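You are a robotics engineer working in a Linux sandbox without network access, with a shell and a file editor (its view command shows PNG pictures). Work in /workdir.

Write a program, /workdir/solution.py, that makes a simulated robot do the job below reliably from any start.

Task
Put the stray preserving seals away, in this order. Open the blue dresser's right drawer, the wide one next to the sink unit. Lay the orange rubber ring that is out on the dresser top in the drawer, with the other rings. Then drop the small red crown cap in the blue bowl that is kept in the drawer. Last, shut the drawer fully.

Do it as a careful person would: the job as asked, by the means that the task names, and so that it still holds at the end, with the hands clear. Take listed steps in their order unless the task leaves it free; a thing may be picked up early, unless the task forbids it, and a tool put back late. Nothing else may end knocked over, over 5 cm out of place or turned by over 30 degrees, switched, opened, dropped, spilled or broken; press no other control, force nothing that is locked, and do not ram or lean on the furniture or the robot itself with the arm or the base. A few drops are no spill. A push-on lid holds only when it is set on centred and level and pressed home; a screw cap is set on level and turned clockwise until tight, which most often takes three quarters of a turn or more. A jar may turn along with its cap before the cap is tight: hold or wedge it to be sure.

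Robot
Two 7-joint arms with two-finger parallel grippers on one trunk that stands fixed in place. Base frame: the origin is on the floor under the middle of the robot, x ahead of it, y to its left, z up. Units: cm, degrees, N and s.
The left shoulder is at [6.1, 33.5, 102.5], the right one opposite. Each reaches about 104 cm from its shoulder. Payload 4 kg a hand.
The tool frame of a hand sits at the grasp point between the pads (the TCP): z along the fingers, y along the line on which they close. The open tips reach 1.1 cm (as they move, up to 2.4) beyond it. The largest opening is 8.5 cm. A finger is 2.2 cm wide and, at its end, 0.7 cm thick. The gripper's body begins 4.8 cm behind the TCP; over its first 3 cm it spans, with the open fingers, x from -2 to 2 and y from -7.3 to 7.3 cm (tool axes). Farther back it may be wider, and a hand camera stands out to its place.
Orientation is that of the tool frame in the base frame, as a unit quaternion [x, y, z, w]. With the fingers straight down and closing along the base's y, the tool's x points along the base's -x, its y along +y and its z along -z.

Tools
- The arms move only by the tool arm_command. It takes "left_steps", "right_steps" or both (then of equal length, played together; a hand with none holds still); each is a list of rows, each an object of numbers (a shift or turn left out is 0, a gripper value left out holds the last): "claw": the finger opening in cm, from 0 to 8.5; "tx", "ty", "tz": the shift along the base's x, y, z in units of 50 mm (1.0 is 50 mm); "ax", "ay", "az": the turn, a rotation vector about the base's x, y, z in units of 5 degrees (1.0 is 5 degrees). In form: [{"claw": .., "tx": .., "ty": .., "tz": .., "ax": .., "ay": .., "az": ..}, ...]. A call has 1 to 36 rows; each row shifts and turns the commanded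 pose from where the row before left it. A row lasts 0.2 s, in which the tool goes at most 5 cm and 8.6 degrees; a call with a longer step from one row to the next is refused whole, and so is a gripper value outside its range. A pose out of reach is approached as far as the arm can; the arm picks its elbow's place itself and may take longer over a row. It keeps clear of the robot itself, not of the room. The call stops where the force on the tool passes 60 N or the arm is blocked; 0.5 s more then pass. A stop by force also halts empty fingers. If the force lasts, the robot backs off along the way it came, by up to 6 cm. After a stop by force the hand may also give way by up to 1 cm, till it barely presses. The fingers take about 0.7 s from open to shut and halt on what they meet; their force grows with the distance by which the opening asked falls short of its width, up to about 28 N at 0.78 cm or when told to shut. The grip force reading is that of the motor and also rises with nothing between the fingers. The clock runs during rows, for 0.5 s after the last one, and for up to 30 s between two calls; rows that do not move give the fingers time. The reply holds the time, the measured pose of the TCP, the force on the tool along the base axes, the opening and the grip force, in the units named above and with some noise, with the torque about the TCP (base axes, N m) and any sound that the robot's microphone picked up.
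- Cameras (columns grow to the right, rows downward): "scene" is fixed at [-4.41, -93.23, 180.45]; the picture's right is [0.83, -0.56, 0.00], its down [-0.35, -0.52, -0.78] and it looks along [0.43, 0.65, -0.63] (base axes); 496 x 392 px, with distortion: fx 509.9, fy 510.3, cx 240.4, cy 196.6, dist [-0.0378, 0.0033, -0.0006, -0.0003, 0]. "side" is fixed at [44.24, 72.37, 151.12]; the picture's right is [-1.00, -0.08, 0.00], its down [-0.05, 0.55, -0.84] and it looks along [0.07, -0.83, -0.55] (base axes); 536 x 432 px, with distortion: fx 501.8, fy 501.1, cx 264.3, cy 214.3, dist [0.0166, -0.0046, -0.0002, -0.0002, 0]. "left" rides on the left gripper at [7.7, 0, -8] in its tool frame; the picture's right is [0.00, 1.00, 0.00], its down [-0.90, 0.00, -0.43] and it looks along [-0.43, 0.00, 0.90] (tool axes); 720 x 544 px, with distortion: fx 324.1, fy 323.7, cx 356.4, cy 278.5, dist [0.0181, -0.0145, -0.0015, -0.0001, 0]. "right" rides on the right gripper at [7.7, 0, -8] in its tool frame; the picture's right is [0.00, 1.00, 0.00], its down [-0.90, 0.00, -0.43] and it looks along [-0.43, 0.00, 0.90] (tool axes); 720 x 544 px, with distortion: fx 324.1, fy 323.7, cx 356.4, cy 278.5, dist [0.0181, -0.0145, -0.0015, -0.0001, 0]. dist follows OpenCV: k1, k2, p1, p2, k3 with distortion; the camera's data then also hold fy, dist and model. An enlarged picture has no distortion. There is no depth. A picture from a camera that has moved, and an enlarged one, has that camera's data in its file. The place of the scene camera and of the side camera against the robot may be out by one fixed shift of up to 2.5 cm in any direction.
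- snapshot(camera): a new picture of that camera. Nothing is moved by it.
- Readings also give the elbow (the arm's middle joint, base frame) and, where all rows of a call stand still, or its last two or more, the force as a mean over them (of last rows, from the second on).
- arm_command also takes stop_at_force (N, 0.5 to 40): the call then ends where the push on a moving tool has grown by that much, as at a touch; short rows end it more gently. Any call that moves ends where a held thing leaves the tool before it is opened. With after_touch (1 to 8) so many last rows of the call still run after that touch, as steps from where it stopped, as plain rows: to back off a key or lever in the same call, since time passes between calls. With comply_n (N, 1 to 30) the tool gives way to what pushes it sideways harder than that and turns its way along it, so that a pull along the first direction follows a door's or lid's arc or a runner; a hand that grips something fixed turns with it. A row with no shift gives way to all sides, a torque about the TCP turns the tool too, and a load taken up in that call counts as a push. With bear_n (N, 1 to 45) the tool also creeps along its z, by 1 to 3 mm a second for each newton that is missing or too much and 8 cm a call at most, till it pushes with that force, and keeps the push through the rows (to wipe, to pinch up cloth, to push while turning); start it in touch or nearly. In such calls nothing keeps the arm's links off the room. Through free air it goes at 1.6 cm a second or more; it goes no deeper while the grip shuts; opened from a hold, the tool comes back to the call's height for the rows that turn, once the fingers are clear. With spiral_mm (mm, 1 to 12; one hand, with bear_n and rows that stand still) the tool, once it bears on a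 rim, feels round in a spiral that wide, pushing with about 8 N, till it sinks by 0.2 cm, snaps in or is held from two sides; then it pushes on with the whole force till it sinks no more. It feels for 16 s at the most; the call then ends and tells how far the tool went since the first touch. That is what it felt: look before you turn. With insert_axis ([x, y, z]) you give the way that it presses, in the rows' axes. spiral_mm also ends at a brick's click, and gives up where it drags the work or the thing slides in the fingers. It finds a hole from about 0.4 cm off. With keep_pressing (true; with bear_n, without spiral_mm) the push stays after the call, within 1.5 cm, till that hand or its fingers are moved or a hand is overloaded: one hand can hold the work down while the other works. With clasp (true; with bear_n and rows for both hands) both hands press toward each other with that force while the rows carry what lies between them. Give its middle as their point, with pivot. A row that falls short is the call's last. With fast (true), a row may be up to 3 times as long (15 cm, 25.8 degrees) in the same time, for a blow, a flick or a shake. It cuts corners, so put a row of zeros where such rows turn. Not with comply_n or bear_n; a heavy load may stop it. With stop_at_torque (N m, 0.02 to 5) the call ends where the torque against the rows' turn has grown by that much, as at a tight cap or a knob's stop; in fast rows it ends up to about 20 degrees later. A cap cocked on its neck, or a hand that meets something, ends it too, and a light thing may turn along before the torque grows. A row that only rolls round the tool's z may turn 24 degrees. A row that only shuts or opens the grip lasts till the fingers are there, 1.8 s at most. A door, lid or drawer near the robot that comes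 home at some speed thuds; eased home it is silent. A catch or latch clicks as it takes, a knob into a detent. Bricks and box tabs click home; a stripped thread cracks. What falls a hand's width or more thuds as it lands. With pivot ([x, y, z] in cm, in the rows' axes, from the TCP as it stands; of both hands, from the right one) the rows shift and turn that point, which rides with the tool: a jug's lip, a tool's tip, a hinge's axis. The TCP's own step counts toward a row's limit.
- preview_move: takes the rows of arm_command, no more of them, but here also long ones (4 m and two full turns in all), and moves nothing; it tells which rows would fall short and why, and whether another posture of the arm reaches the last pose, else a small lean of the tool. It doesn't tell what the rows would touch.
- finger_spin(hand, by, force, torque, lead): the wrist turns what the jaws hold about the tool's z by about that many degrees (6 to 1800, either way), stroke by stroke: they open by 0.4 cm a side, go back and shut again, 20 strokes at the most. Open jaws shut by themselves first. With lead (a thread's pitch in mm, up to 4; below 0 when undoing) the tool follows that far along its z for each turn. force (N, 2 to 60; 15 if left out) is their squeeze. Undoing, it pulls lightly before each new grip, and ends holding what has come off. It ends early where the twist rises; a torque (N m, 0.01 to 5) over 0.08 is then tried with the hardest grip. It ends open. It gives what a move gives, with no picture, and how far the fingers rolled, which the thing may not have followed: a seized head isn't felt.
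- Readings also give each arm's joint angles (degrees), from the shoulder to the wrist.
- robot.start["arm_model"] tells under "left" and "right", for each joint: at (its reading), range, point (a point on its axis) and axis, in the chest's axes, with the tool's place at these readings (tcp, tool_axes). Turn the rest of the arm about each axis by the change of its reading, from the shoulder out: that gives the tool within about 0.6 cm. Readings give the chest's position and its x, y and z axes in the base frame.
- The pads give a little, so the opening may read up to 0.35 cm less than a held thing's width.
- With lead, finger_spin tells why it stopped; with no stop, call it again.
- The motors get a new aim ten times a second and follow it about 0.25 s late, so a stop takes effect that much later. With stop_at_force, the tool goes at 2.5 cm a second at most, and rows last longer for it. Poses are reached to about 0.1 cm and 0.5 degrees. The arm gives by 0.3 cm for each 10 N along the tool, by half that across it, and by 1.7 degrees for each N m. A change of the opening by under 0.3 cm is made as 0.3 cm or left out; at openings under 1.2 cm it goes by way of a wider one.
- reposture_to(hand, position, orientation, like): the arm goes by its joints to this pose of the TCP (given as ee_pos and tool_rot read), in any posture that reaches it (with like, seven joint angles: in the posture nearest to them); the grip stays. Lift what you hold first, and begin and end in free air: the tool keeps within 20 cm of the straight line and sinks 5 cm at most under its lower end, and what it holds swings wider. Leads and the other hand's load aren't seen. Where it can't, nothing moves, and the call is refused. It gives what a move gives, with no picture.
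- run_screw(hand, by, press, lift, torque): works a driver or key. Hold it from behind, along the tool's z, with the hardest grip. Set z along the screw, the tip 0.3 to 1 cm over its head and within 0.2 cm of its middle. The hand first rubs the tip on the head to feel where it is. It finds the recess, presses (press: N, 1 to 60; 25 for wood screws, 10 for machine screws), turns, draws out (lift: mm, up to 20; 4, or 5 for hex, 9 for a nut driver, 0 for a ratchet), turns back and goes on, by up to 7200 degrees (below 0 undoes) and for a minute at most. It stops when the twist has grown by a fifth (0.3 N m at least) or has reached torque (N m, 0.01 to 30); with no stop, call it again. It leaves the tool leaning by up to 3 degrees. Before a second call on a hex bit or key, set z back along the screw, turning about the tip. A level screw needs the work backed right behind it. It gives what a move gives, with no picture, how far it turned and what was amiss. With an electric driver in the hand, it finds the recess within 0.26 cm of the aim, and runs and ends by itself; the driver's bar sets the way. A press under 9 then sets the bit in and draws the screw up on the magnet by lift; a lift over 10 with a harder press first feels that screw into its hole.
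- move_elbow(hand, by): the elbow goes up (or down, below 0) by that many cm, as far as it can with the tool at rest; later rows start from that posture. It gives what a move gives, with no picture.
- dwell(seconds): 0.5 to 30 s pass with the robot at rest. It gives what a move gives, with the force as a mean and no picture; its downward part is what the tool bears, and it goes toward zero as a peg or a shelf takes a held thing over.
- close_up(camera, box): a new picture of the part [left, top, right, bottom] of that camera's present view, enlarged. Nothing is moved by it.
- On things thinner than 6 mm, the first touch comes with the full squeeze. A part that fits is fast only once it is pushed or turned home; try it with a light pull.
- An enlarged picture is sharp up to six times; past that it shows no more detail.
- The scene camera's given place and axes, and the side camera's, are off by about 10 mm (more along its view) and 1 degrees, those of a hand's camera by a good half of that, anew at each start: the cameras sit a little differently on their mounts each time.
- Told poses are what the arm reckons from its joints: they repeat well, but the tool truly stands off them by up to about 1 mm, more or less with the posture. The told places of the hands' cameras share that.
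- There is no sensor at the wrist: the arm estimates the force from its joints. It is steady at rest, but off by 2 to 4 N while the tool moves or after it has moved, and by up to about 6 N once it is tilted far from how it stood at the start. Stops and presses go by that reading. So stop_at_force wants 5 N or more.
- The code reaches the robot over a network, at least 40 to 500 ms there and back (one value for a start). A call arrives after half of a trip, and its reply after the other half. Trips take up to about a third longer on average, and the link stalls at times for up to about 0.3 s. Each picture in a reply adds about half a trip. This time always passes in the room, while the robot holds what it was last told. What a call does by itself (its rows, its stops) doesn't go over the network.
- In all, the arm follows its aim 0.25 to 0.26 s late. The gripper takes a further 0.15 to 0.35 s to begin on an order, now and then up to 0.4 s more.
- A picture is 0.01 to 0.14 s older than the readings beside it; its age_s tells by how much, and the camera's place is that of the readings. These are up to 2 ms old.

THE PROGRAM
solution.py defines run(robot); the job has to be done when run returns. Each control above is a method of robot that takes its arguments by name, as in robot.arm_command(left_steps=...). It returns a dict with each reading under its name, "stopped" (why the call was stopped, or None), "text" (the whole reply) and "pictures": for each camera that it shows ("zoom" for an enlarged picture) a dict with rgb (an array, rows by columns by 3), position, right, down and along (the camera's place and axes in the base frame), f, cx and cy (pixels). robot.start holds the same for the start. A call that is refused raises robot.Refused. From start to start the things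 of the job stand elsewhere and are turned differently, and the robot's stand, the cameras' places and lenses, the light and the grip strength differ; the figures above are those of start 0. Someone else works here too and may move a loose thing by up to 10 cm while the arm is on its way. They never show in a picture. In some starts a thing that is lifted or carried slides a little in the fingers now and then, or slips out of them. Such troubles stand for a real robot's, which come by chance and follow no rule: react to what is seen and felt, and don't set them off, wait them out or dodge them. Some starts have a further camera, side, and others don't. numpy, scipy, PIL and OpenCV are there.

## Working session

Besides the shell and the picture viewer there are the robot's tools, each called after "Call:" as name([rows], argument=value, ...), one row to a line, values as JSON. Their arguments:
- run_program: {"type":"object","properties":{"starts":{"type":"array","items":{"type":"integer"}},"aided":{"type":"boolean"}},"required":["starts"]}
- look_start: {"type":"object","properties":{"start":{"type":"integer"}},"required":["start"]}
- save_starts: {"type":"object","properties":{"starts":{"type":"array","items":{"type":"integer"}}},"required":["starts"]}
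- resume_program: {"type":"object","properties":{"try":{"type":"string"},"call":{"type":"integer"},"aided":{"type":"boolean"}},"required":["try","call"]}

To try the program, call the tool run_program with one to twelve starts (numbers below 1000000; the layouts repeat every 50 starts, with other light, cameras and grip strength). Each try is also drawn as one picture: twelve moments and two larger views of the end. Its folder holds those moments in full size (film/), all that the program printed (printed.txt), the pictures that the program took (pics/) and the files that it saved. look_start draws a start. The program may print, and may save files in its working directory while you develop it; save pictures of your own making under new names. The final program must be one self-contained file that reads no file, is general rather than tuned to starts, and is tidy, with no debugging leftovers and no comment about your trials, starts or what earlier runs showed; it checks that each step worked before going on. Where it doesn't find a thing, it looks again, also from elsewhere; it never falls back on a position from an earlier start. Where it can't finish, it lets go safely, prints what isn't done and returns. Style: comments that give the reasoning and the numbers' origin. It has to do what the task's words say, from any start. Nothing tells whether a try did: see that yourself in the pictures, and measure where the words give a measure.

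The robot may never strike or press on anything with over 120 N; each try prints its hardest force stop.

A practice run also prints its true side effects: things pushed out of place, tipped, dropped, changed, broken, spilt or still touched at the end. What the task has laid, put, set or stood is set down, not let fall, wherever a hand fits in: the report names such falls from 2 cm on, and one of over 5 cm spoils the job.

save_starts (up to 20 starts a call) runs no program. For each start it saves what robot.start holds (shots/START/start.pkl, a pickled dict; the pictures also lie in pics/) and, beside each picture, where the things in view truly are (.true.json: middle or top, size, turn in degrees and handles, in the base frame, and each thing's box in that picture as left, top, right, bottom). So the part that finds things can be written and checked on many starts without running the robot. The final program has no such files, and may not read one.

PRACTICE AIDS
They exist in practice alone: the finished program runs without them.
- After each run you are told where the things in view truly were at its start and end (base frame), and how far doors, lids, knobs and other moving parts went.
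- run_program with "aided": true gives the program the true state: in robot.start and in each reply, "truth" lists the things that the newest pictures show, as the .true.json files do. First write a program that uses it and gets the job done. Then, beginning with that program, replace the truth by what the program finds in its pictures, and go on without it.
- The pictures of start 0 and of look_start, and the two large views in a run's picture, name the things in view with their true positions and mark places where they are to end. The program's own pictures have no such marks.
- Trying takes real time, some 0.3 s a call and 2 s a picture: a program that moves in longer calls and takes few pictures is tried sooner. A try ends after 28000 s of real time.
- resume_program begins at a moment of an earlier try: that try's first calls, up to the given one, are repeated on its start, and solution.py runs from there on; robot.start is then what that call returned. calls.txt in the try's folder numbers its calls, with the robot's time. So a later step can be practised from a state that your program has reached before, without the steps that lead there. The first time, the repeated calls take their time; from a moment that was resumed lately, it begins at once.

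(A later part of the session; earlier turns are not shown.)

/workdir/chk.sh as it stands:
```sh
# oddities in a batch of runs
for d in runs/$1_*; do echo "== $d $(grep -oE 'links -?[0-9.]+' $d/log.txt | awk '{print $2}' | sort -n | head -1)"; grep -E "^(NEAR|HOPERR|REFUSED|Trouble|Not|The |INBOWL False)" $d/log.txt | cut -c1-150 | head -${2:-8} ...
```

Call:
run_program(starts=[187,2091,2398,2251,2116,2137,2141,2123,2143,2110,2127,2136])

```text
start 187: the program ran to its end; ended at 312 s after 138 calls; force stops 0; side effects: none; picture: runs/025_start187/film.png
truly, at the start (base frame, cm): dresser right drawer middle [74.5, 15.9, 75.0], slid to 0.0 (shut 0.0, open 32.2); rubber jar ring middle [84.5, 36.5, 89.3], turned 165.0 degrees; red crown cap middle [87.5, 19.9, 89.3], turned -63.0 degrees
truly, at the end (base frame, cm): dresser right drawer middle [74.5, 15.9, 75.0], slid to -0.0 (shut 0.0, open 32.2); rubber jar ring middle [82.1, 8.6, 73.9], turned 179.0 degrees; red crown cap middle [93.1, 2.9, 74.3], turned -65.0 degrees; kernel bowl middle [93.6, 2.7, 75.7], turned 15.0 degrees
truly, parts that move: dresser right drawer slides from 0 (shut) to 322 (open) mm: 0 at the start, 0 to 309.5 on the way, -0 at the end; glass cleaner trigger turns from 0 (shut) to 22 (open) degrees: -0 at the start, -0 to -0 on the way, -0 at the end; bike cleaner trigger turns from 0 (shut) to 22 (open) degrees: -0 at the start, -0 to -0 on the way, -0 at the end; descaler spray trigger turns from 0 (shut) to 22 (open) degrees: -0 at the start, -0 to -0 on the way, -0 at the end; dresser left drawer slides from 0 (shut) to 322 (open) mm: 0 at the start, 0 to 0 on the way, 0 at the end; dresser right door turns from 0 (shut) to 95 (open) degrees: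 0 at the start, 0 to 0 on the way, -0 at the end; dresser upper right door turns from 0 (shut) to 95 (open) degrees: 0 at the start, 0 to 0 on the way, 0 at the end; sink drawer slides from 0 (shut) to 334 (open) mm: 0 at the start, 0 to 0 on the way, 0 at the end
Done: the ring and the cap are put away and the drawer is shut.

start 2091: the program ran to its end; ended at 248 s after 117 calls; force stops 0; side effects: none; picture: runs/025_start2091/film.png
truly, at the start (base frame, cm): dresser right drawer middle [66.2, 53.3, 75.0], slid to 0.0 (shut 0.0, open 32.2); rubber jar ring middle [50.8, 72.2, 89.3], turned -172.0 degrees; red crown cap middle [68.0, 63.5, 89.3], turned 150.0 degrees; descaler spray middle [42.0, 85.3, 100.0], turned -135.0 degrees; descaler spray trigger middle [39.8, 87.5, 106.2], turned to -0.0 degrees (shut 0.0, open 22.0); sponge middle [25.9, 85.3, 90.6]
truly, at the end (base frame, cm): dresser right drawer middle [66.2, 53.3, 75.0], slid to -0.0 (shut 0.0, open 32.2); rubber jar ring middle [52.5, 59.5, 73.9], turned -139.0 degrees; red crown cap middle [83.0, 50.8, 74.3], turned 144.0 degrees
truly, parts that move: dresser right drawer slides from 0 (shut) to 322 (open) mm: 0 at the start, 0 to 263.8 on the way, -0 at the end; descaler spray trigger turns from 0 (shut) to 22 (open) degrees: -0 at the start, -0 to -0 on the way, -0 at the end; dresser right door turns from 0 (shut) to 95 (open) degrees: 0 at the start, 0 to 0 on the way, -0 at the end; glass cleaner trigger turns from 0 (shut) to 22 (open) degrees: -0 at the start, -0 to -0 on the way, -0 at the end; dresser left drawer slides from 0 (shut) to 322 (open) mm: 0 at the start, 0 to 0 on the way, 0 at the end; sink drawer slides from 0 (shut) to 334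 (open) mm: 0 at the start, 0 to 0 on the way, 0 at the end; bike cleaner trigger turns from 0 (shut) to 22 (open) degrees: -0 at the start, -0 to -0 on the way, -0 at the end
Trouble: the cap no longer lies where it was seen.
Done: the ring and the cap are put away and the drawer is shut.

start 2398: the program ran to its end; ended at 434 s after 196 calls; force stops 0; side effects: none; picture: runs/025_start2398/film.png
truly, at the start (base frame, cm): dresser right drawer middle [62.7, 56.9, 75.0], slid to 0.0 (shut 0.0, open 32.2); rubber jar ring middle [45.3, 67.0, 89.3], turned -136.0 degrees; red crown cap middle [61.7, 63.1, 89.3], turned 170.0 degrees; dresser upper right door middle [61.2, 56.3, 150.9], turned to 0.0 degrees (shut 0.0, open 95.0)
truly, at the end (base frame, cm): dresser right drawer middle [62.7, 56.9, 75.0], slid to -0.0 (shut 0.0, open 32.2); rubber jar ring middle [49.2, 65.0, 73.9], turned -106.0 degrees; red crown cap middle [87.0, 58.4, 74.3], turned 107.0 degrees; descaler spray trigger middle [36.3, 91.0, 106.2], turned to -0.0 degrees (shut 0.0, open 22.0); sponge middle [22.3, 88.8, 90.6]; descaler spray middle [38.4, 88.8, 100.0], turned -135.0 degrees
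truly, parts that move: dresser right drawer slides from 0 (shut) to 322 (open) mm: 0 at the start, 0 to 231.7 on the way, -0 at the end; dresser upper right door turns from 0 (shut) to 95 (open) degrees: 0 at the start, 0 to 0 on the way, 0 at the end; dresser right door turns from 0 (shut) to 95 (open) degrees: 0 at the start, 0 to 0 on the way, -0 at the end; glass cleaner trigger turns from 0 (shut) to 22 (open) degrees: -0 at the start, -0 to -0 on the way, -0 at the end; descaler spray trigger turns from 0 (shut) to 22 (open) degrees: -0 at the start, -0 to -0 on the way, -0 at the end; dresser left drawer slides from 0 (shut) to 322 (open) mm: 0 at the start, 0 to 0 on the way, 0 at the end; sink drawer slides from 0 (shut) to 334 (open) mm: 0 at the start, 0 to 0 on the way, 0 at the end
Trouble: the cap was not seen in the bowl.
The cap was let go inside the bowl's rim, and is out of sight since.
Done: the ring and the cap are put away and the drawer is shut.

start 2251: the program ran to its end; ended at 355 s after 167 calls; force stops 0; side effects: none; picture: runs/025_start2251/film.png
truly, at the start (base frame, cm): dresser right drawer middle [62.7, 56.9, 75.0], slid to 0.0 (shut 0.0, open 32.2); rubber jar ring middle [44.1, 59.7, 89.3], turned 160.0 degrees; red crown cap middle [57.3, 72.6, 89.3], turned -7.0 degrees; dresser upper right door middle [61.2, 56.3, 150.9], turned to 0.0 degrees (shut 0.0, open 95.0)
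truly, at the end (base frame, cm): dresser right drawer middle [62.7, 56.9, 75.0], slid to -0.0 (shut 0.0, open 32.2); rubber jar ring middle [48.8, 62.7, 73.9], turned -165.0 degrees; red crown cap middle [82.7, 58.2, 74.3], turned -83.0 degrees; kernel bowl middle [83.0, 58.0, 75.7], turned -118.0 degrees; descaler spray trigger middle [36.3, 91.0, 106.2], turned to -0.0 degrees (shut 0.0, open 22.0); sponge middle [22.3, 88.8, 90.6]; descaler spray middle [38.4, 88.8, 100.0], turned -135.0 degrees
truly, parts that move: dresser right drawer slides from 0 (shut) to 322 (open) mm: 0 at the start, 0 to 231.7 on the way, -0 at the end; dresser upper right door turns from 0 (shut) to 95 (open) degrees: 0 at the start, 0 to 0 on the way, 0 at the end; dresser right door turns from 0 (shut) to 95 (open) degrees: 0 at the start, 0 to 0 on the way, -0 at the end; descaler spray trigger turns from 0 (shut) to 22 (open) degrees: -0 at the start, -0 to -0 on the way, -0 at the end; dresser left drawer slides from 0 (shut) to 322 (open) mm: 0 at the start, 0 to 0 on the way, 0 at the end; sink drawer slides from 0 (shut) to 334 (open) mm: 0 at the start, 0 to 0 on the way, 0 at the end
Trouble: the cap no longer lies where it was seen.
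Trouble: the cap slipped out of the fingers.
Done: the ring and the cap are put away and the drawer is shut.

start 2116: the program ran to its end; ended at 287 s after 120 calls; force stops 0; side effects: none; picture: runs/025_start2116/film.png
truly, at the start (base frame, cm): dresser right drawer middle [69.5, 0.9, 75.0], slid to 0.0 (shut 0.0, open 32.2); rubber jar ring middle [81.9, 27.4, 89.3], turned 125.0 degrees; red crown cap middle [73.6, 7.2, 89.3], turned -116.0 degrees
truly, at the end (base frame, cm): dresser right drawer middle [69.5, 0.9, 75.0], slid to -0.0 (shut 0.0, open 32.2); rubber jar ring middle [77.9, -6.3, 73.9], turned 124.0 degrees; red crown cap middle [87.3, -15.8, 74.3], turned -126.0 degrees
truly, parts that move: dresser right drawer slides from 0 (shut) to 322 (open) mm: 0 at the start, 0 to 309.8 on the way, -0 at the end; dresser right door turns from 0 (shut) to 95 (open) degrees: 0 at the start, 0 to 0 on the way, 0 at the end; descaler spray trigger turns from 0 (shut) to 22 (open) degrees: -0 at the start, -0 to -0 on the way, -0 at the end; pegs drawer slides from 0 (shut) to 130 (open) mm: 0 at the start, 0 to 0 on the way, 0 at the end; labels drawer slides from 0 (shut) to 130 (open) mm: 0 at the start, 0 to 0 on the way, 0 at the end; dresser left drawer slides from 0 (shut) to 322 (open) mm: 0 at the start, 0 to 0 on the way, 0 at the end; sink drawer slides from 0 (shut) to 334 (open) mm: 0 at the start, 0 to 0 on the way, 0 at the end
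Done: the ring and the cap are put away and the drawer is shut.

start 2137: the program ran to its end; ended at 392 s after 161 calls; force stops 0; side effects: none; picture: runs/025_start2137/film.png
truly, at the start (base frame, cm): dresser right drawer middle [74.5, 15.8, 75.0], slid to 0.0 (shut 0.0, open 32.2); rubber jar ring middle [84.5, 36.5, 89.3], turned 165.0 degrees; red crown cap middle [87.5, 19.9, 89.3], turned -63.0 degrees; descaler spray trigger middle [80.0, 58.7, 106.2], turned to -0.0 degrees (shut 0.0, open 22.0); descaler spray middle [80.0, 55.6, 100.0], turned 180.0 degrees; sponge middle [68.6, 67.0, 90.6]
truly, at the end (base frame, cm): dresser right drawer middle [74.5, 15.8, 75.0], slid to -0.0 (shut 0.0, open 32.2); rubber jar ring middle [82.6, 8.6, 73.9], turned -180.0 degrees; red crown cap middle [92.7, 2.8, 74.3], turned -62.0 degrees; kernel bowl middle [93.6, 2.7, 75.7], turned 15.0 degrees
truly, parts that move: dresser right drawer slides from 0 (shut) to 322 (open) mm: 0 at the start, 0 to 311.2 on the way, -0 at the end; descaler spray trigger turns from 0 (shut) to 22 (open) degrees: -0 at the start, -0 to -0 on the way, -0 at the end; dresser right door turns from 0 (shut) to 95 (open) degrees: 0 at the start, 0 to 0 on the way, -0 at the end; dresser left drawer slides from 0 (shut) to 322 (open) mm: 0 at the start, 0 to 0 on the way, 0 at the end; glass cleaner trigger turns from 0 (shut) to 22 (open) degrees: -0 at the start, -0 to -0 on the way, -0 at the end; bike cleaner trigger turns from 0 (shut) to 22 (open) degrees: -0 at the start, -0 to -0 on the way, -0 at the end; dresser upper right door turns from 0 (shut) to 95 (open) degrees: 0 at the start, 0 to 0 on the way, 0 at the end; sink drawer slides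 from 0 (shut) to 334 (open) mm: 0 at the start, 0 to 0 on the way, 0 at the end
Trouble: the cap no longer lies where it was seen.
Done: the ring and the cap are put away and the drawer is shut.

start 2141: the program ran to its end; ended at 247 s after 118 calls; force stops 0; side effects: none; picture: runs/025_start2141/film.png
truly, at the start (base frame, cm): dresser right drawer middle [66.2, 53.3, 75.0], slid to 0.0 (shut 0.0, open 32.2); rubber jar ring middle [50.8, 72.2, 89.3], turned -172.0 degrees; red crown cap middle [68.0, 63.5, 89.3], turned 150.0 degrees; descaler spray middle [42.0, 85.3, 100.0], turned -135.0 degrees; descaler spray trigger middle [39.8, 87.5, 106.2], turned to -0.0 degrees (shut 0.0, open 22.0); sponge middle [25.9, 85.3, 90.6]
truly, at the end (base frame, cm): dresser right drawer middle [66.2, 53.3, 75.0], slid to -0.0 (shut 0.0, open 32.2); rubber jar ring middle [53.0, 60.6, 73.9], turned -139.0 degrees; red crown cap middle [83.2, 51.4, 74.3], turned 147.0 degrees; kernel bowl middle [83.6, 51.3, 75.7], turned -47.0 degrees; sponge middle [25.9, 85.3, 90.6]; descaler spray trigger middle [39.8, 87.5, 106.2], turned to -0.0 degrees (shut 0.0, open 22.0); descaler spray middle [42.0, 85.3, 100.0], turned -135.0 degrees
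truly, parts that move: dresser right drawer slides from 0 (shut) to 322 (open) mm: 0 at the start, 0 to 263.1 on the way, -0 at the end; descaler spray trigger turns from 0 (shut) to 22 (open) degrees: -0 at the start, -0 to -0 on the way, -0 at the end; dresser right door turns from 0 (shut) to 95 (open) degrees: 0 at the start, 0 to 0 on the way, -0 at the end; glass cleaner trigger turns from 0 (shut) to 22 (open) degrees: -0 at the start, -0 to -0 on the way, -0 at the end; dresser left drawer slides from 0 (shut) to 322 (open) mm: 0 at the start, 0 to 0 on the way, 0 at the end; sink drawer slides from 0 (shut) to 334 (open) mm: 0 at the start, 0 to 0 on the way, 0 at the end; bike cleaner trigger turns from 0 (shut) to 22 (open) degrees: -0 at the start, -0 to -0 on the way, -0 at the end; dresser upper right door turns from 0 (shut) to 95 (open) degrees: 0 at the start, 0 to 0 on the way, 0 at the end
Trouble: the cap no longer lies where it was seen.
Done: the ring and the cap are put away and the drawer is shut.

start 2123: the program ran to its end; ended at 247 s after 119 calls; force stops 0; side effects: none; picture: runs/025_start2123/film.png
truly, at the start (base frame, cm): dresser right drawer middle [69.5, -9.2, 75.0], slid to 0.0 (shut 0.0, open 32.2); rubber jar ring middle [60.2, 7.6, 89.3], turned -67.0 degrees; red crown cap middle [80.2, 6.9, 89.3], turned 56.0 degrees
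truly, at the end (base frame, cm): dresser right drawer middle [69.5, -9.2, 75.0], slid to -0.0 (shut 0.0, open 32.2); rubber jar ring middle [66.6, 7.5, 73.9], turned -66.0 degrees; red crown cap middle [81.3, -25.3, 74.3], turned 47.0 degrees
truly, parts that move: dresser right drawer slides from 0 (shut) to 322 (open) mm: 0 at the start, 0 to 309.2 on the way, -0 at the end; descaler spray trigger turns from 0 (shut) to 22 (open) degrees: -0 at the start, -0 to -0 on the way, -0 at the end; sink drawer slides from 0 (shut) to 334 (open) mm: 0 at the start, 0 to 0 on the way, 0 at the end; glass cleaner trigger turns from 0 (shut) to 22 (open) degrees: -0 at the start, -0 to -0 on the way, -0 at the end; bike cleaner trigger turns from 0 (shut) to 22 (open) degrees: -0 at the start, -0 to -0 on the way, -0 at the end; sink middle door turns from 0 (shut) to 95 (open) degrees: 0 at the start, 0 to 0 on the way, 0 at the end; sink left door turns from 0 (shut) to 95 (open) degrees: 0 at the start, 0 to 0 on the way, 0 at the end; dresser right door turns from 0 (shut) to 95 (open) degrees: 0 at the start, 0 to 0 on the way, -0 at the end
Done: the ring and the cap are put away and the drawer is shut.

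start 2143: the program ran to its end; ended at 282 s after 135 calls; force stops 0; side effects: none; picture: runs/025_start2143/film.png
truly, at the start (base frame, cm): dresser right drawer middle [76.8, 21.5, 75.0], slid to 0.0 (shut 0.0, open 32.2); rubber jar ring middle [70.4, 46.1, 89.3], turned 116.0 degrees; red crown cap middle [65.2, 18.8, 89.3], turned -22.0 degrees; descaler spray trigger middle [50.4, 55.7, 106.2], turned to -0.0 degrees (shut 0.0, open 22.0); descaler spray middle [52.6, 53.5, 100.0], turned -135.0 degrees; sponge middle [36.5, 53.5, 90.6]; clothes peg middle [71.5, 55.9, 113.9], turned 37.0 degrees; pegs drawer middle [70.0, 58.0, 116.3], slid to 0.0 (shut 0.0, open 13.0); labels drawer middle [60.1, 67.9, 116.3], slid to 0.0 (shut 0.0, open 13.0); mop head middle [26.6, 66.2, 92.2], turned -135.0 degrees
truly, at the end (base frame, cm): dresser right drawer middle [76.8, 21.5, 75.0], slid to -0.0 (shut 0.0, open 32.2); rubber jar ring middle [63.1, 30.9, 73.9], turned 119.0 degrees; red crown cap middle [100.6, 20.5, 74.3], turned -17.0 degrees
truly, parts that move: dresser right drawer slides from 0 (shut) to 322 (open) mm: 0 at the start, 0 to 308.4 on the way, -0 at the end; descaler spray trigger turns from 0 (shut) to 22 (open) degrees: -0 at the start, -0 to -0 on the way, -0 at the end; pegs drawer slides from 0 (shut) to 130 (open) mm: 0 at the start, 0 to 0 on the way, 0 at the end; labels drawer slides from 0 (shut) to 130 (open) mm: 0 at the start, 0 to 0 on the way, 0 at the end; dresser left drawer slides from 0 (shut) to 322 (open) mm: 0 at the start, 0 to 0 on the way, 0 at the end; clips drawer slides from 0 (shut) to 130 (open) mm: 0 at the start, 0 to 0 on the way, 0 at the end; dresser upper left door turns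 from 0 (shut) to 95 (open) degrees: 0 at the start, 0 to 0 on the way, 0 at the end; dresser right door turns from 0 (shut) to 95 (open) degrees: 0 at the start, 0 to 0 on the way, -0 at the end
REFUSED hop [-4.0, 65.0, -30.0, 89.0, -67.0, 81.0, 134.0]
REFUSED hop [-6.0, 70.0, -30.0, 91.0, -75.0, 79.0, 133.0]
REFUSED hop [-6.0, 70.0, -30.0, 91.0, -75.0, 79.0, 133.0]
REFUSED hop [-9.0, 80.0, -31.0, 95.0, -92.0, 77.0, 131.0]
Done: the ring and the cap are put away and the drawer is shut.

start 2110: the program ran to its end; ended at 340 s after 151 calls; force stops 0; side effects: none; picture: runs/025_start2110/film.png
truly, at the start (base frame, cm): dresser right drawer middle [84.5, -14.2, 75.0], slid to 0.0 (shut 0.0, open 32.2); rubber jar ring middle [95.0, 9.0, 89.3], turned 102.0 degrees; red crown cap middle [80.6, -2.5, 89.3], turned -46.0 degrees
truly, at the end (base frame, cm): dresser right drawer middle [84.5, -14.2, 75.0], slid to -0.0 (shut 0.0, open 32.2); rubber jar ring middle [81.3, 2.5, 73.9], turned 117.0 degrees; red crown cap middle [100.0, -29.2, 74.3], turned -84.0 degrees
truly, parts that move: dresser right drawer slides from 0 (shut) to 322 (open) mm: 0 at the start, 0 to 309.3 on the way, -0 at the end; descaler spray trigger turns from 0 (shut) to 22 (open) degrees: -0 at the start, -0 to -0 on the way, -0 at the end; dresser left drawer slides from 0 (shut) to 322 (open) mm: 0 at the start, 0 to 0 on the way, 0 at the end; dresser right door turns from 0 (shut) to 95 (open) degrees: 0 at the start, 0 to 0 on the way, -0 at the end; dresser upper right door turns from 0 (shut) to 95 (open) degrees: 0 at the start, 0 to 0 on the way, 0 at the end; dresser upper left door turns from 0 (shut) to 95 (open) degrees: 0 at the start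, 0 to 0 on the way, 0 at the end; glass cleaner trigger turns from 0 (shut) to 22 (open) degrees: -0 at the start, -0 to -0 on the way, -0 at the end; bike cleaner trigger turns from 0 (shut) to 22 (open) degrees: -0 at the start, -0 to -0 on the way, -0 at the end
Trouble: the cap no longer lies where it was seen.
Done: the ring and the cap are put away and the drawer is shut.

start 2127: the program ran to its end; ended at 365 s after 155 calls; force stops 0; side effects: none; picture: runs/025_start2127/film.png
truly, at the start (base frame, cm): dresser right drawer middle [84.5, -14.1, 75.0], slid to 0.0 (shut 0.0, open 32.2); rubber jar ring middle [89.6, 9.7, 89.3], turned -50.0 degrees; red crown cap middle [82.6, -0.4, 89.3], turned 93.0 degrees
truly, at the end (base frame, cm): dresser right drawer middle [84.5, -14.1, 75.0], slid to -0.0 (shut 0.0, open 32.2); rubber jar ring middle [92.9, -21.3, 73.9], turned -60.0 degrees; red crown cap middle [101.2, -29.4, 74.3], turned 53.0 degrees
truly, parts that move: dresser right drawer slides from 0 (shut) to 322 (open) mm: 0 at the start, 0 to 309.9 on the way, -0 at the end; dresser right door turns from 0 (shut) to 95 (open) degrees: 0 at the start, 0 to 0 on the way, -0 at the end; descaler spray trigger turns from 0 (shut) to 22 (open) degrees: -0 at the start, -0 to -0 on the way, -0 at the end; dresser left drawer slides from 0 (shut) to 322 (open) mm: 0 at the start, 0 to 0 on the way, 0 at the end; labels drawer slides from 0 (shut) to 130 (open) mm: 0 at the start, 0 to 0 on the way, 0 at the end; pegs drawer slides from 0 (shut) to 130 (open) mm: 0 at the start, 0 to 0 on the way, 0 at the end; clips drawer slides from 0 (shut) to 130 (open) mm: 0 at the start, 0 to 0 on the way, 0 at the end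; dresser upper left door turns from 0 (shut) to 95 (open) degrees: 0 at the start, 0 to 0 on the way, 0 at the end
Trouble: the cap no longer lies where it was seen.
Done: the ring and the cap are put away and the drawer is shut.

start 2136: the program ran to its end; ended at 279 s after 136 calls; force stops 0; side effects: none; picture: runs/025_start2136/film.png
truly, at the start (base frame, cm): dresser right drawer middle [89.5, 0.8, 75.0], slid to 0.0 (shut 0.0, open 32.2); rubber jar ring middle [96.8, 10.5, 89.3], turned 47.0 degrees; red crown cap middle [79.4, 0.9, 89.3], turned 167.0 degrees
truly, at the end (base frame, cm): dresser right drawer middle [89.5, 0.8, 75.0], slid to -0.0 (shut 0.0, open 32.2); rubber jar ring middle [86.6, 17.6, 73.9], turned 59.0 degrees; red crown cap middle [104.2, -16.3, 74.3], turned 173.0 degrees
truly, parts that move: dresser right drawer slides from 0 (shut) to 322 (open) mm: 0 at the start, 0 to 309.3 on the way, -0 at the end; dresser right door turns from 0 (shut) to 95 (open) degrees: 0 at the start, 0 to 0 on the way, -0 at the end; glass cleaner trigger turns from 0 (shut) to 22 (open) degrees: -0 at the start, -0 to -0 on the way, -0 at the end; descaler spray trigger turns from 0 (shut) to 22 (open) degrees: -0 at the start, -0 to -0 on the way, -0 at the end; dresser upper right door turns from 0 (shut) to 95 (open) degrees: 0 at the start, 0 to 0 on the way, 0 at the end; pegs drawer slides from 0 (shut) to 130 (open) mm: 0 at the start, 0 to 0 on the way, 0 at the end; labels drawer slides from 0 (shut) to 130 (open) mm: 0 at the start, 0 to 0 on the way, 0 at the end; dresser left drawer slides from 0 (shut) to 322 (open) mm: 0 at the start, 0 to 0 on the way, 0 at the end
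Trouble: the cap no longer lies where it was seen.
Done: the ring and the cap are put away and the drawer is shut.
```

```bash
cd /workdir && ls && sh chk.sh 025 2>&1 | tail -60
```

```text
cal1.py
cal2.py
cal3.py
cal4.py
cam.py
caps.pkl
chk.sh
clean.py
clean_old.py
es.pkl
es2.pkl
es3.pkl
es3_old.pkl
ex1.py
ex2.py
ex3.py
f0.txt
f1.txt
fake.py
fd.pkl
inj1.py
lib.py
mk.sh
mont.py
pics
pl.sh
runs
shots
solution.py
src
src_v1
src_v2
src_v3
start0
t1.py
t10.py
t11.py
t12.py
t13.py
t14.py
t15.py
t16.py
t17.py
t18.py
t19.py
t2.py
t20.py
t21.py
t22.py
t23.py
t23.txt
t24.py
t25.py
t26.py
t27.py
t28.py
t3.py
t4.py
t5.py
t6.py
t7.py
t8.py
t9.py
tab.py
v
vm.py
xlib.py
== runs/025_start187 -0.2
NEAR links -0.2 13.6
== runs/025_start2091 4.1
HOPERR 8.77 [98.0, 2.0, 57.0, 116.0, 26.0, 63.0, -96.0] [90.0, 1.0, 48.0, 116.0, 26.0, 63.0, -97.0]
Trouble: the cap no longer lies where it was seen.
  t228 l tip [-0.7, -8.99, 79.59] ['thud']
== runs/025_start2110 3.9
Trouble: the cap no longer lies where it was seen.
== runs/025_start2116 4.1
HOPERR 9.9 [18.0, -2.0, 40.0, 87.0, 12.0, 89.0, 122.0] [8.0, -2.0, 31.0, 87.0, 11.0, 89.0, 123.0]
== runs/025_start2123 4.6
HOPERR 15.09 [26.0, 1.0, 18.0, 84.0, 5.0, 92.0, 133.0] [11.0, 1.0, 3.0, 83.0, 5.0, 93.0, 133.0]
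  t239 l tip [-0.72, -0.03, 79.63] ['thud']
== runs/025_start2127 5.5
HOPERR 12.97 [16.0, -2.0, 38.0, 87.0, 12.0, 90.0, 122.0] [3.0, -1.0, 26.0, 87.0, 12.0, 89.0, 123.0]
Trouble: the cap no longer lies where it was seen.
== runs/025_start2136 3.0
Trouble: the cap no longer lies where it was seen.
== runs/025_start2137 3.9
Trouble: the cap no longer lies where it was seen.
HOPERR 11.23 [50.0, 1.0, 17.0, 119.0, 32.0, 73.0, -129.0] [38.0, 0.0, 6.0, 119.0, 32.0, 73.0, -129.0]
== runs/025_start2141 3.9
Trouble: the cap no longer lies where it was seen.
== runs/025_start2143 3.6
REFUSED hop [-4.0, 65.0, -30.0, 89.0, -67.0, 81.0, 134.0]
REFUSED hop [-6.0, 70.0, -30.0, 91.0, -75.0, 79.0, 133.0]
REFUSED hop [-6.0, 70.0, -30.0, 91.0, -75.0, 79.0, 133.0]
REFUSED hop [-9.0, 80.0, -31.0, 95.0, -92.0, 77.0, 131.0]
== runs/025_start2251 2.0
Trouble: the cap no longer lies where it was seen.
Trouble: the cap slipped out of the fingers.
== runs/025_start2398 1.4
INBOWL False view 23
Trouble: the cap was not seen in the bowl.
HOPERR 12.62 [78.0, 92.0, 140.0, 103.0, -40.0, 89.0, -28.0] [86.0, 83.0, 128.0, 104.0, -30.0, 79.0, -40.0]
INBOWL False view 25
INBOWL False view 27
INBOWL False view 29
The cap was let go inside the bowl's rim, and is out of sight since.
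```

```bash
cd /workdir && cat mk.sh && wc -l src/*.py && cat src/00_head.py src/10_arm.py
```

```text
cat src/00_head.py src/10_arm.py src/20_camera.py src/25_find.py src/26_chart.py src/30_body.py src/50_job.py > clean.py
if [ "$1" = final ]; then cp clean.py solution.py; else cat clean.py src/90_dbg.py > solution.py; fi
  204 src/00_head.py
  256 src/10_arm.py
  150 src/20_camera.py
  105 src/25_find.py
  152 src/26_chart.py
  177 src/30_body.py
   36 src/40_eyes_aided.py
  628 src/50_job.py
   68 src/90_dbg.py
 1776 total
"""Put the stray preserving seals away in the blue dresser's right drawer.

The order of work: find the dresser, open the drawer, lay the rubber ring beside
the other rings, drop the crown cap in the blue bowl, shut the drawer.

Everything is found with the hand cameras. The robot may stand near, far or askew,
so no posture is fixed: each step offers many ways to hold the hand, and a planner
takes one that keeps the whole arm clear of the furniture and of its joint limits.

Units are cm, degrees and N. A pose is a 4 x 4 matrix in the base frame. "Dresser
coordinates" have their origin on the floor under the middle of the shut drawer's
front, x into the dresser, y to the left and z up.
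"""

import itertools
from collections import namedtuple

import cv2
import numpy as np
from scipy.ndimage import map_coordinates
from scipy.optimize import least_squares
from scipy.spatial import cKDTree
from scipy.spatial.transform import Rotation

SIDES = ("left", "right")
OTHER = {"left": "right", "right": "left"}
UP = np.array([0.0, 0.0, 1.0])
FINGERS_DOWN = np.diag([-1.0, 1.0, -1.0])  # tool axes, closing along y

# The dresser's build, measured by triangulation and by touch (dresser coordinates).
TOP_Z = 89.0             # the work top
TOP_EDGE_X = -1.0        # its black front edge overhangs the drawer fronts
TOP_UNDER_Z = 86.2       # lower border of that edge
TOP_RIGHT_Y = -27.6      # its end at the sink unit
FRAME_X, FRAME_UNDER_Z = -0.3, 82.9   # lower edge of the frame over the drawers
FRONT_HALF = 27.2        # half the drawer front's width
FRONT_TOP_Z = 82.6       # the drawer front's upper edge
FRONT_THICK = 1.6
WALL_X, WALL_TOP_Z = 2.7, 80.2   # inner face and upper edge of the box wall behind the front
RAIL_Z, RAIL_THICK, RAIL_DEPTH = 71.8, 1.2, 2.1  # the flat pull rail along its foot
FLOOR_Z = 73.6           # the drawer's floor
FLOOR_HALF = 23.8        # half that floor's width
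TRAVEL = 32.2            # from shut to the end stop

# The things' sizes.
RING_RADIUS, RING_THICK = 4.1, 0.6    # to the middle of the wall; the wall's diameter
CAP_RADIUS = 1.5
BOWL_RADIUS, BOWL_RIM_Z, BOWL_FLOOR_Z = 6.4, 77.8, 74.3

# The hand, from the robot's description.
FULL_OPENING = 8.5
FINGER_HALF = 1.1        # half a finger's width
FINGER_THICK = 0.7
CAMERA_AT = np.array([7.7, 0.0, -8.0])
CAMERA_TILT = 25.5       # by which it looks across the fingers: asin(0.43)


class Trouble(Exception):
    """A step did not work out; the message says what."""


# ----------------------------------------------------------------------------
# Geometry
# ----------------------------------------------------------------------------

def unit(v):
    return v / np.maximum(np.linalg.norm(v, axis=-1, keepdims=True), 1e-9)


def turn(vector):
    """Rotation matrix of a rotation vector in degrees."""
    return Rotation.from_rotvec(np.asarray(vector, float), degrees=True).as_matrix()


def make_pose(axes, position):
    pose = np.eye(4)
    pose[:3, :3], pose[:3, 3] = axes, position
    return pose


def shifted(pose, shift):
    return make_pose(pose[:3, :3], pose[:3, 3] + shift)


def transform(pose, points):
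    return np.asarray(points) @ pose[:3, :3].T + pose[:3, 3]


def pose_steps(start, goal):
    """The shift and the rotation vector that lead from one pose to another."""
    spin = Rotation.from_matrix(goal[:3, :3] @ start[:3, :3].T).as_rotvec(degrees=True)
    return goal[:3, 3] - start[:3, 3], spin


def straight_legs(poses, count):
    """`count` poses along each straight leg of routes given as (routes, poses, 4, 4)."""
    start, goal = poses[:, :-1], poses[:, 1:]
    relative = goal[..., :3, :3] @ np.swapaxes(start[..., :3, :3], -1, -2)
    spin = Rotation.from_matrix(relative.reshape(-1, 3, 3)).as_rotvec()
    legs = []
    for share in np.arange(1, count + 1) / count:
        pose = start + share * (goal - start)
        part = Rotation.from_rotvec(share * spin).as_matrix().reshape(relative.shape)
        pose[..., :3, :3] = part @ start[..., :3, :3]
        legs.append(pose)
    legs = np.stack(legs, axis=2).reshape(len(poses), -1, 4, 4)
    return np.concatenate([poses[:, :1], legs], axis=1)


def box_distance(points, low, high):
    outside = np.maximum(np.maximum(low - points, points - high), 0)
    return np.sqrt(np.einsum("...i,...i", outside, outside))


def tip_length(opening):
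    """How far the finger tips reach past the TCP: 1.1 cm open, 2.4 cm shut.

    The fingers swing on 5.7 cm links, so the tips follow a circle between these.
    """
    return np.sqrt(5.7 ** 2 - (opening / 2 - 0.62) ** 2) - 3.3


class Dresser:
    """Where the dresser stands, how far its drawer is out, and what is in the way."""

    def __init__(self, x, y, yaw):
        self.drawn = 0.0
        # Till the spray bottle has been seen, the top's left half counts as taken by it.
        self.bottle = (12, 55, 30, 84)
        self.move_to(x, y, yaw)

    def move_to(self, x, y, yaw):
        self.place = np.array([x, y, yaw], float)
        self.frame = make_pose(turn([0, 0, yaw]), [x, y, 0])
        self.inward = self.frame[:3, 0]

    def to_base(self, points):
        return transform(self.frame, points)

    def to_local(self, points):
        return (np.asarray(points) - self.frame[:3, 3]) @ self.frame[:3, :3]

    def hand_axes(self, lean, heading, roll=180):
        """Tool axes: fingers `lean` degrees from straight down, toward `heading`.

        Heading 0 is into the dresser, positive to the left. With roll 180 the hand
        camera is on top, where it stays off the surface; with 0 it is underneath.
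        """
        return (self.frame[:3, :3] @ turn([0, 0, heading]) @ turn([0, -lean, 0])
                @ FINGERS_DOWN @ turn([0, 0, roll]))

    def tip_pose(self, tip, axes, opening):
        """The pose that puts the middle between the finger tips at a local point."""
        return make_pose(axes, self.to_base(tip) - tip_length(opening) * axes[:, 2])

    @staticmethod
    def solids(drawn):
        """What hides the inside of the drawer, as boxes (x0, x1, y0, y1, z0, z1)."""
        front = -drawn
        return [
            (TOP_EDGE_X, 55, -28, 84, TOP_UNDER_Z, TOP_Z),   # work top
            (FRAME_X, 55, -28, 84, FRAME_UNDER_Z, TOP_Z),    # frame over the drawers
            (front, front + FRONT_THICK, -FRONT_HALF, FRONT_HALF, 70.8, FRONT_TOP_Z),
            (front, front + WALL_X, -26, 26, 71, WALL_TOP_Z),
            (front, 55, -26, -FLOOR_HALF, 71, 82),           # the drawer's side walls
            (front, 55, FLOOR_HALF, 26, 71, 82),
        ]

    def boxes(self, drawn):
        """All that the arms keep clear of, with the drawer out by `drawn`."""
        front = -drawn
        return np.array(self.solids(drawn) + [
            (front - RAIL_DEPTH, front, -FRONT_HALF, FRONT_HALF, 71.2, 72.4),
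            (front, 55, -26, 26, 71, FLOOR_Z + 1),           # floor, with flat things on it
            (0, 55, -28, 84, 0, FLOOR_Z),                    # cupboard below
            (0, 55, 25, 84, 0, TOP_Z),                       # left drawer
            (-RAIL_DEPTH, 0, 27, 84, 71, 72.5),              # its rail
            (-3.3, 0, -3.5, 58, 64.8, 66.2),                 # door handles
            (12.3, 55, -28, 84, 123, 220),                   # upper cupboard
            (8.5, 13, 20, 35, 126, 145),                     # its handles
            (26.3, 55, -28, 84, 108.5, 124),                 # box under it
            (23.5, 55, 8, 84, 110, 124),                     # scoops under it
            (17, 55, -28, -24, TOP_Z, 124),                  # its side wall
            (28, 44, -22, -5, TOP_Z, 94),                    # low clutter at the back
            (3, 55, 45, 84, TOP_Z, 96),                      # and on the left half
            (*self.bottle, TOP_Z, 111),
            (-2, 60, -200, TOP_RIGHT_Y, 0, 87),              # sink unit
            (-5.5, 0, -200, -40, 50, 78),                    # its handles
            (9, 60, -200, -28, 87, 220),                     # what stands and hangs there
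            (-30, 60, 84, 250, 0, 95),                       # table beyond the dresser
        ], np.float32)

    def hides(self, points, eye):
        """Which local points the solids hide from an eye at a place in the base frame."""
        rays = (self.to_local(eye) - points).astype(np.float32)
        rays[np.abs(rays) < 1e-4] = 1e-4
        hidden = np.zeros(points.shape[:-1], bool)
        for box in np.array(self.solids(self.drawn), np.float32):
            low, high = (box[::2] - points) / rays, (box[1::2] - points) / rays
            enters, leaves = np.minimum(low, high).max(axis=-1), np.maximum(low, high).min(axis=-1)
            hidden |= np.maximum(enters, 0) < np.minimum(leaves, 1)
        return hidden


# ----------------------------------------------------------------------------
# Arm model and planner
# ----------------------------------------------------------------------------

# The robot's own plate, mast with head, and pedestal, as boxes in the base frame.
PLATE = (-12, 16, -46.3, 46.3, 69, 74.2)
TRUNK = [PLATE, (-9, -1, -4, 4, 74, 145), (-16, 5, -13, 13, 140, 175), (-9, 9, -9, 9, 0, 70)]
# No camera looks overhead or behind the robot, so the arms stay out of there.
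UNSEEN = [(-99, 150, -150, 150, 160, 220), (-99, -40, -150, 150, 0, 220)]
# Balls along shoulder-elbow, elbow-wrist and the wrist; the joint housings set the radii.
LINK_SHARES = np.linspace(0, 1, 6)[:, None]
LINK_RADII = np.array([6.0] * 6 + [6.0] + [5.0] * 5)


def hand_balls(opening, with_tips):
    """Balls (x, y, z, radius) in the tool frame that cover the hand."""
    half, tip = opening / 2, tip_length(opening)
    balls = [(0, 0, z, 3.9) for z in (-12, -15.5, -19)]                    # gripper's base
    balls += [(0, 0, z, 3.5) for z in (-22, -25, -28)]                     # wrist
    balls += [(8.3, 0, -10, 2.2), (5.5, 0, -12.3, 1.4), (6, 0, -16, 2.3)]  # cameras
    for s in (-1, 1):
        balls += [(0, s * (half + 1.1), tip - 3.3, 1.25), (0, s * (half + 1.4), tip - 5.8, 1.85),
                  (0, s * (half + 1.9), tip - 7.6, 1.85),                  # finger links
                  (0, s * (4.4 + opening / 9), -7.5, 2.2), (0, s * 1.8, -9, 2.7),
                  (6, s * 3, -16, 2.3),                                    # wrist camera
                  (-4.8, s, -10.2, 1.7), (-4.8, s, -12.2, 1.7)]            # plug housing
        if with_tips:
            balls += [(0, s * (half + 0.4), tip - 1.0, 1.4)]
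    return np.array(balls, np.float32)


class Arm:
    """Kinematics of one arm, for many postures at once."""

    def __init__(self, side, start):
        model = start["arm_model"][side]
        chest = make_pose(np.array(start["chest axes"]).T, start["chest position"])
        self.rest = np.array(model["at"])
        self.low, self.high = np.array(model["range"]).T
        self.axes = unit(np.array(model["axis"]) @ chest[:3, :3].T)
        self.points = transform(chest, model["point"])
        tool_axes = Rotation.from_matrix(np.array(model["tool_axes"]).T).as_matrix()
        self.tool = chest @ make_pose(tool_axes, model["tcp"])
        self.twists = np.zeros((7, 4, 4))
        for twist, axis, point in zip(self.twists, self.axes, self.points):
            twist[:3, :3] = np.cross(np.eye(3), axis)
            twist[:3, 3] = -np.cross(axis, point)
        # A table of postures with the upper arm raised, to start searches from.
        low, high = self.low + 10, self.high - 10
        low[1] = -60
        self.table = np.random.default_rng(0).uniform(low, high, (60000, 7))
        self.index = cKDTree(self.features(self.forward(self.table)[0]))

    @staticmethod
    def features(pose):
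        wrist = pose[..., :3, 3] - 31 * pose[..., :3, 2]
        return np.concatenate([wrist, 20 * pose[..., :3, 2], 10 * pose[..., :3, 0]], -1)

    def forward(self, joints):
        """Tool poses, and the joints' points and axes, for (n, 7) joint angles."""
        angles = np.radians(joints - self.rest)[..., None, None]
        chain = np.broadcast_to(np.eye(4), (len(joints), 4, 4))
        points, axes = [], []
        for j, twist in enumerate(self.twists):
            points.append(chain[:, :3, :3] @ self.points[j] + chain[:, :3, 3])
            axes.append(chain[:, :3, :3] @ self.axes[j])
            chain = chain @ (np.eye(4) + np.sin(angles[:, j]) * twist
                             + (1 - np.cos(angles[:, j])) * (twist @ twist))
        return chain @ self.tool, np.stack(points, 1), np.stack(axes, 1)

    def solve(self, joints, goals, rounds):
        """Move postures to the goal poses by least joint motion; also tell which arrive."""
        for _ in range(rounds + 1):
            pose, points, axes = self.forward(joints)
            spin = np.cross(pose[:, :3, :3], goals[:, :3, :3], axis=1).sum(axis=2) / 2
            miss = np.concatenate([goals[:, :3, 3] - pose[:, :3, 3], 30 * spin], 1)
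            lever = np.cross(axes, pose[:, None, :3, 3] - points)
            jacobian = np.concatenate([lever, 30 * axes], 2)
            damped = np.swapaxes(jacobian, 1, 2) @ jacobian + np.eye(6)
            step = np.degrees(jacobian @ np.linalg.solve(damped, miss[..., None]))[..., 0]
            step /= np.maximum(1, np.abs(step).max(axis=1, keepdims=True) / 25)
            joints = np.clip(joints + step, self.low, self.high)
        facing = np.einsum("nij,nij->n", pose[:, :3, :3], goals[:, :3, :3]) > 2
        return joints, facing & (np.linalg.norm(miss, axis=1) < 0.5)

    def link_balls(self, joints):
        """Tool poses and the centres of the balls on upper arm and forearm."""
        pose, points, _ = self.forward(joints)
        shoulder, elbow, wrist = (points[:, j, None] for j in (1, 3, 5))
        return pose, np.concatenate([shoulder + LINK_SHARES * (elbow - shoulder),
                                     elbow + LINK_SHARES * (wrist - elbow)], 1)

    def all_balls(self, joints):
        """(x, y, z, radius) of the whole arm in one posture, as an obstacle."""
        pose, links = self.link_balls(joints[None])
        hand = hand_balls(FULL_OPENING, True)
        return np.vstack([np.c_[links[0], LINK_RADII], self.column(),
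                          np.c_[transform(pose[0], hand[:, :3]), hand[:, 3]]])

    def column(self):
        """Balls on the fixed column under the shoulder."""
        return np.array([(*self.points[0, :2], z, 5.5) for z in (77, 83, 89, 95, 102)])


class Space:
    """Clearances of one arm from the furniture, the trunk, the other arm and itself."""

    def __init__(self, arm, dresser, others, hand):
        self.arm, self.dresser, self.others, self.hand = arm, dresser, others, hand

    def gap(self, centres, radii, drawn):
        """The least gap of each set of (n, balls, 3) centres to all that stands still."""
        centres = centres.astype(np.float32)
        local = self.dresser.to_local(centres).astype(np.float32)
        nearest = np.full(centres.shape[:2], np.inf, np.float32)
        for points, boxes in ((local, self.dresser.boxes(drawn)),
                              (centres, np.array(TRUNK + UNSEEN, np.float32))):
            for box in boxes:
                nearest = np.minimum(nearest, box_distance(points, box[::2], box[1::2]))
        for ball in self.others:
            nearest = np.minimum(nearest, box_distance(centres, ball[:3], ball[:3]) - ball[3])
        return (nearest - radii).min(axis=1)

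    def hand_centres(self, poses):
        return self.hand[:, :3] @ np.swapaxes(poses[:, :3, :3], 1, 2) + poses[:, None, :3, 3]

    def hand_gap(self, poses, drawn):
        return self.gap(self.hand_centres(poses), self.hand[:, 3], drawn)

    def link_gap(self, joints, drawn):
        pose, links = self.arm.link_balls(joints)
        # The hand and the forearm's far half can also meet their own column and upper arm.
        outer = np.concatenate([links[:, 9:], self.hand_centres(pose)], 1)
        column = np.broadcast_to(self.arm.column()[:, :3], (len(joints), 5, 3))
        inner = np.concatenate([column, links[:, 1:3]], 1)
        own = np.linalg.norm(outer[:, :, None] - inner[:, None], axis=3).min(axis=2)
        own = (own - np.r_[LINK_RADII[9:], self.hand[:, 3]] - 6).min(axis=1)
        return np.minimum(own, self.gap(links[:, 1:], LINK_RADII[1:], drawn))

    def posture_gaps(self, joints):
        """For (n, 7) joint angles, the (n, 2) gaps of the links and of the hand."""
        drawn = self.dresser.drawn
        return np.c_[self.link_gap(joints, drawn),
                     self.hand_gap(self.arm.forward(joints)[0], drawn)]

    def find_path(self, start, goal):
        """Postures from start to goal, joined by free straight joint moves, or None.

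        Two random trees grow toward each other; then corners are cut where possible.
        """
        ends = self.posture_gaps(np.array([start, goal]))

        def free_part(a, b):
            """The postures, 2 degrees apart, on the way from a to b till one is too near."""
            way = np.linspace(a, b, int(np.abs(b - a).max() / 2) + 2)
            # 3 cm is wanted, less only near an end that itself has less.
            need = 3.0
            for end, gaps in zip((start, goal), ends):
                away = np.abs(way - end).max(axis=1, keepdims=True)
                need = np.minimum(need, gaps - 0.3 + 0.06 * away)
            blocked = np.flatnonzero((self.posture_gaps(way) < need).any(axis=1))
            return (way, True) if len(blocked) == 0 else (way[:max(blocked[0], 1)], False)

        if free_part(start, goal)[1]:
            return [start, goal]
        rng = np.random.default_rng(0)
        low = np.maximum(np.minimum(start, goal) - 45, self.arm.low + 5)
        high = np.minimum(np.maximum(start, goal) + 45, self.arm.high - 5)
        trees = [[start]], [[goal]]  # each node is kept as its whole branch
        for attempt in range(400):
            aim, tips = rng.uniform(low, high), []
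            for tree in trees[::1 if attempt % 2 else -1]:
                branch = min(tree, key=lambda b: np.linalg.norm(b[-1] - aim))
                way, whole = free_part(branch[-1], aim)
                aim = way[-1] if whole and tips else way[min(len(way) * 2 // 3, 25)]
                tree.append(branch + [aim])
                tips.append(aim)
            if whole:
                nodes = trees[0][-1] + trees[1][-1][::-1]
                path, here = [start], 0
                while here < len(nodes) - 1:
                    here = next((k for k in range(len(nodes) - 1, here + 1, -1)
                                 if free_part(nodes[here], nodes[k])[1]), here + 1)
                    path.append(nodes[here])
                return path
        return None


# One way to do a step: the hand, the poses that it passes in straight lines, how far
# the drawer is out at each of them, a cost, and what the step wants to remember.
Way = namedtuple("Way", "side poses drawn cost note", defaults=(None, 0.0, None))
LEG_SAMPLES = 4
LEAST_GAP = 0.1  # as true as the arm keeps to a pose; gaps that small are a last resort


def cost_of(entry):
    return entry[0]


def detour(path):
    """By how many degrees a path through postures is longer than the straight one."""
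    return np.linalg.norm(np.diff(path, axis=0), axis=1).sum() - np.linalg.norm(path[-1] - path[0])


def shortfall(have, want):
    return np.maximum(0, 1 - have / want) ** 2


def tightness(gap):
    """The cost of a gap beside the hand: none from 2 cm on, and steep under 0.5 cm."""
    return 5 * shortfall(gap, 2) + 20 * shortfall(gap, 0.5)


def least_cost(rated):
    return min(map(cost_of, rated), default=np.inf)


def rate_ways(space, ways, now):
    """[(cost, way, first posture)] for the ways that one arm can go, in several postures."""
    arm = space.arm
    poses = straight_legs(np.array([way.poses for way in ways]), LEG_SAMPLES)
    length = poses.shape[1]
    keys = ways[0].drawn or [space.dresser.drawn] * len(ways[0].poses)
    drawn = np.interp(np.arange(length) / LEG_SAMPLES, np.arange(len(keys)), keys)
    hand = np.array([space.hand_gap(poses[:, k], drawn[k]) for k in range(length)])
    which = np.flatnonzero(hand.min(axis=0) > LEAST_GAP)
    if len(which) == 0:
        return []
    seeds = arm.table[arm.index.query(arm.features(poses[which, 0]), 16)[1]]
    seeds[:, 0] = now
    joints, which = seeds.reshape(-1, 7), np.repeat(which, 16)
    first, links = joints, np.full(len(which), np.inf)
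    limits, elbow, wrist = links.copy(), links.copy(), links.copy()
    for k in range(length):
        if len(which) == 0:
            return []
        joints, keep = arm.solve(joints, poses[which, k], 12 if k == 0 else 3)
        first = joints if k == 0 else first
        links = np.minimum(links, space.link_gap(joints, drawn[k]))
        limits = np.minimum(limits, np.minimum(joints - arm.low, arm.high - joints).min(axis=1))
        elbow = np.minimum(elbow, joints[:, 3])           # 0: stretched out
        wrist = np.minimum(wrist, np.abs(joints[:, 5]))   # 0: two wrist axes in line
        keep &= (links > LEAST_GAP) & (limits > 4) & (elbow > 12)
        which, joints, first, links, limits, elbow, wrist = (
            a[keep] for a in (which, joints, first, links, limits, elbow, wrist))
    # The arm picks its elbow's place itself on straight moves, so the links and the
    # joints are given much more room than the hand, whose path is certain.
    # With the second joint at 0, two shoulder axes are in line and a posture is not hit well.
    tight = tightness(hand[:, which])
    cost = (tight.max(axis=0) + tight.mean(axis=0)
            + 6 * shortfall(links, 7) + 30 * shortfall(links, 2)
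            + 6 * shortfall(limits, 25) + 4 * shortfall(elbow, 45) + 3 * shortfall(wrist, 25)
            + shortfall(np.abs(first[:, 1]), 15) + np.linalg.norm(first - now, axis=1) / 120)
    return [(c + ways[w].cost, ways[w], q) for c, w, q in zip(cost, which, first)]
```

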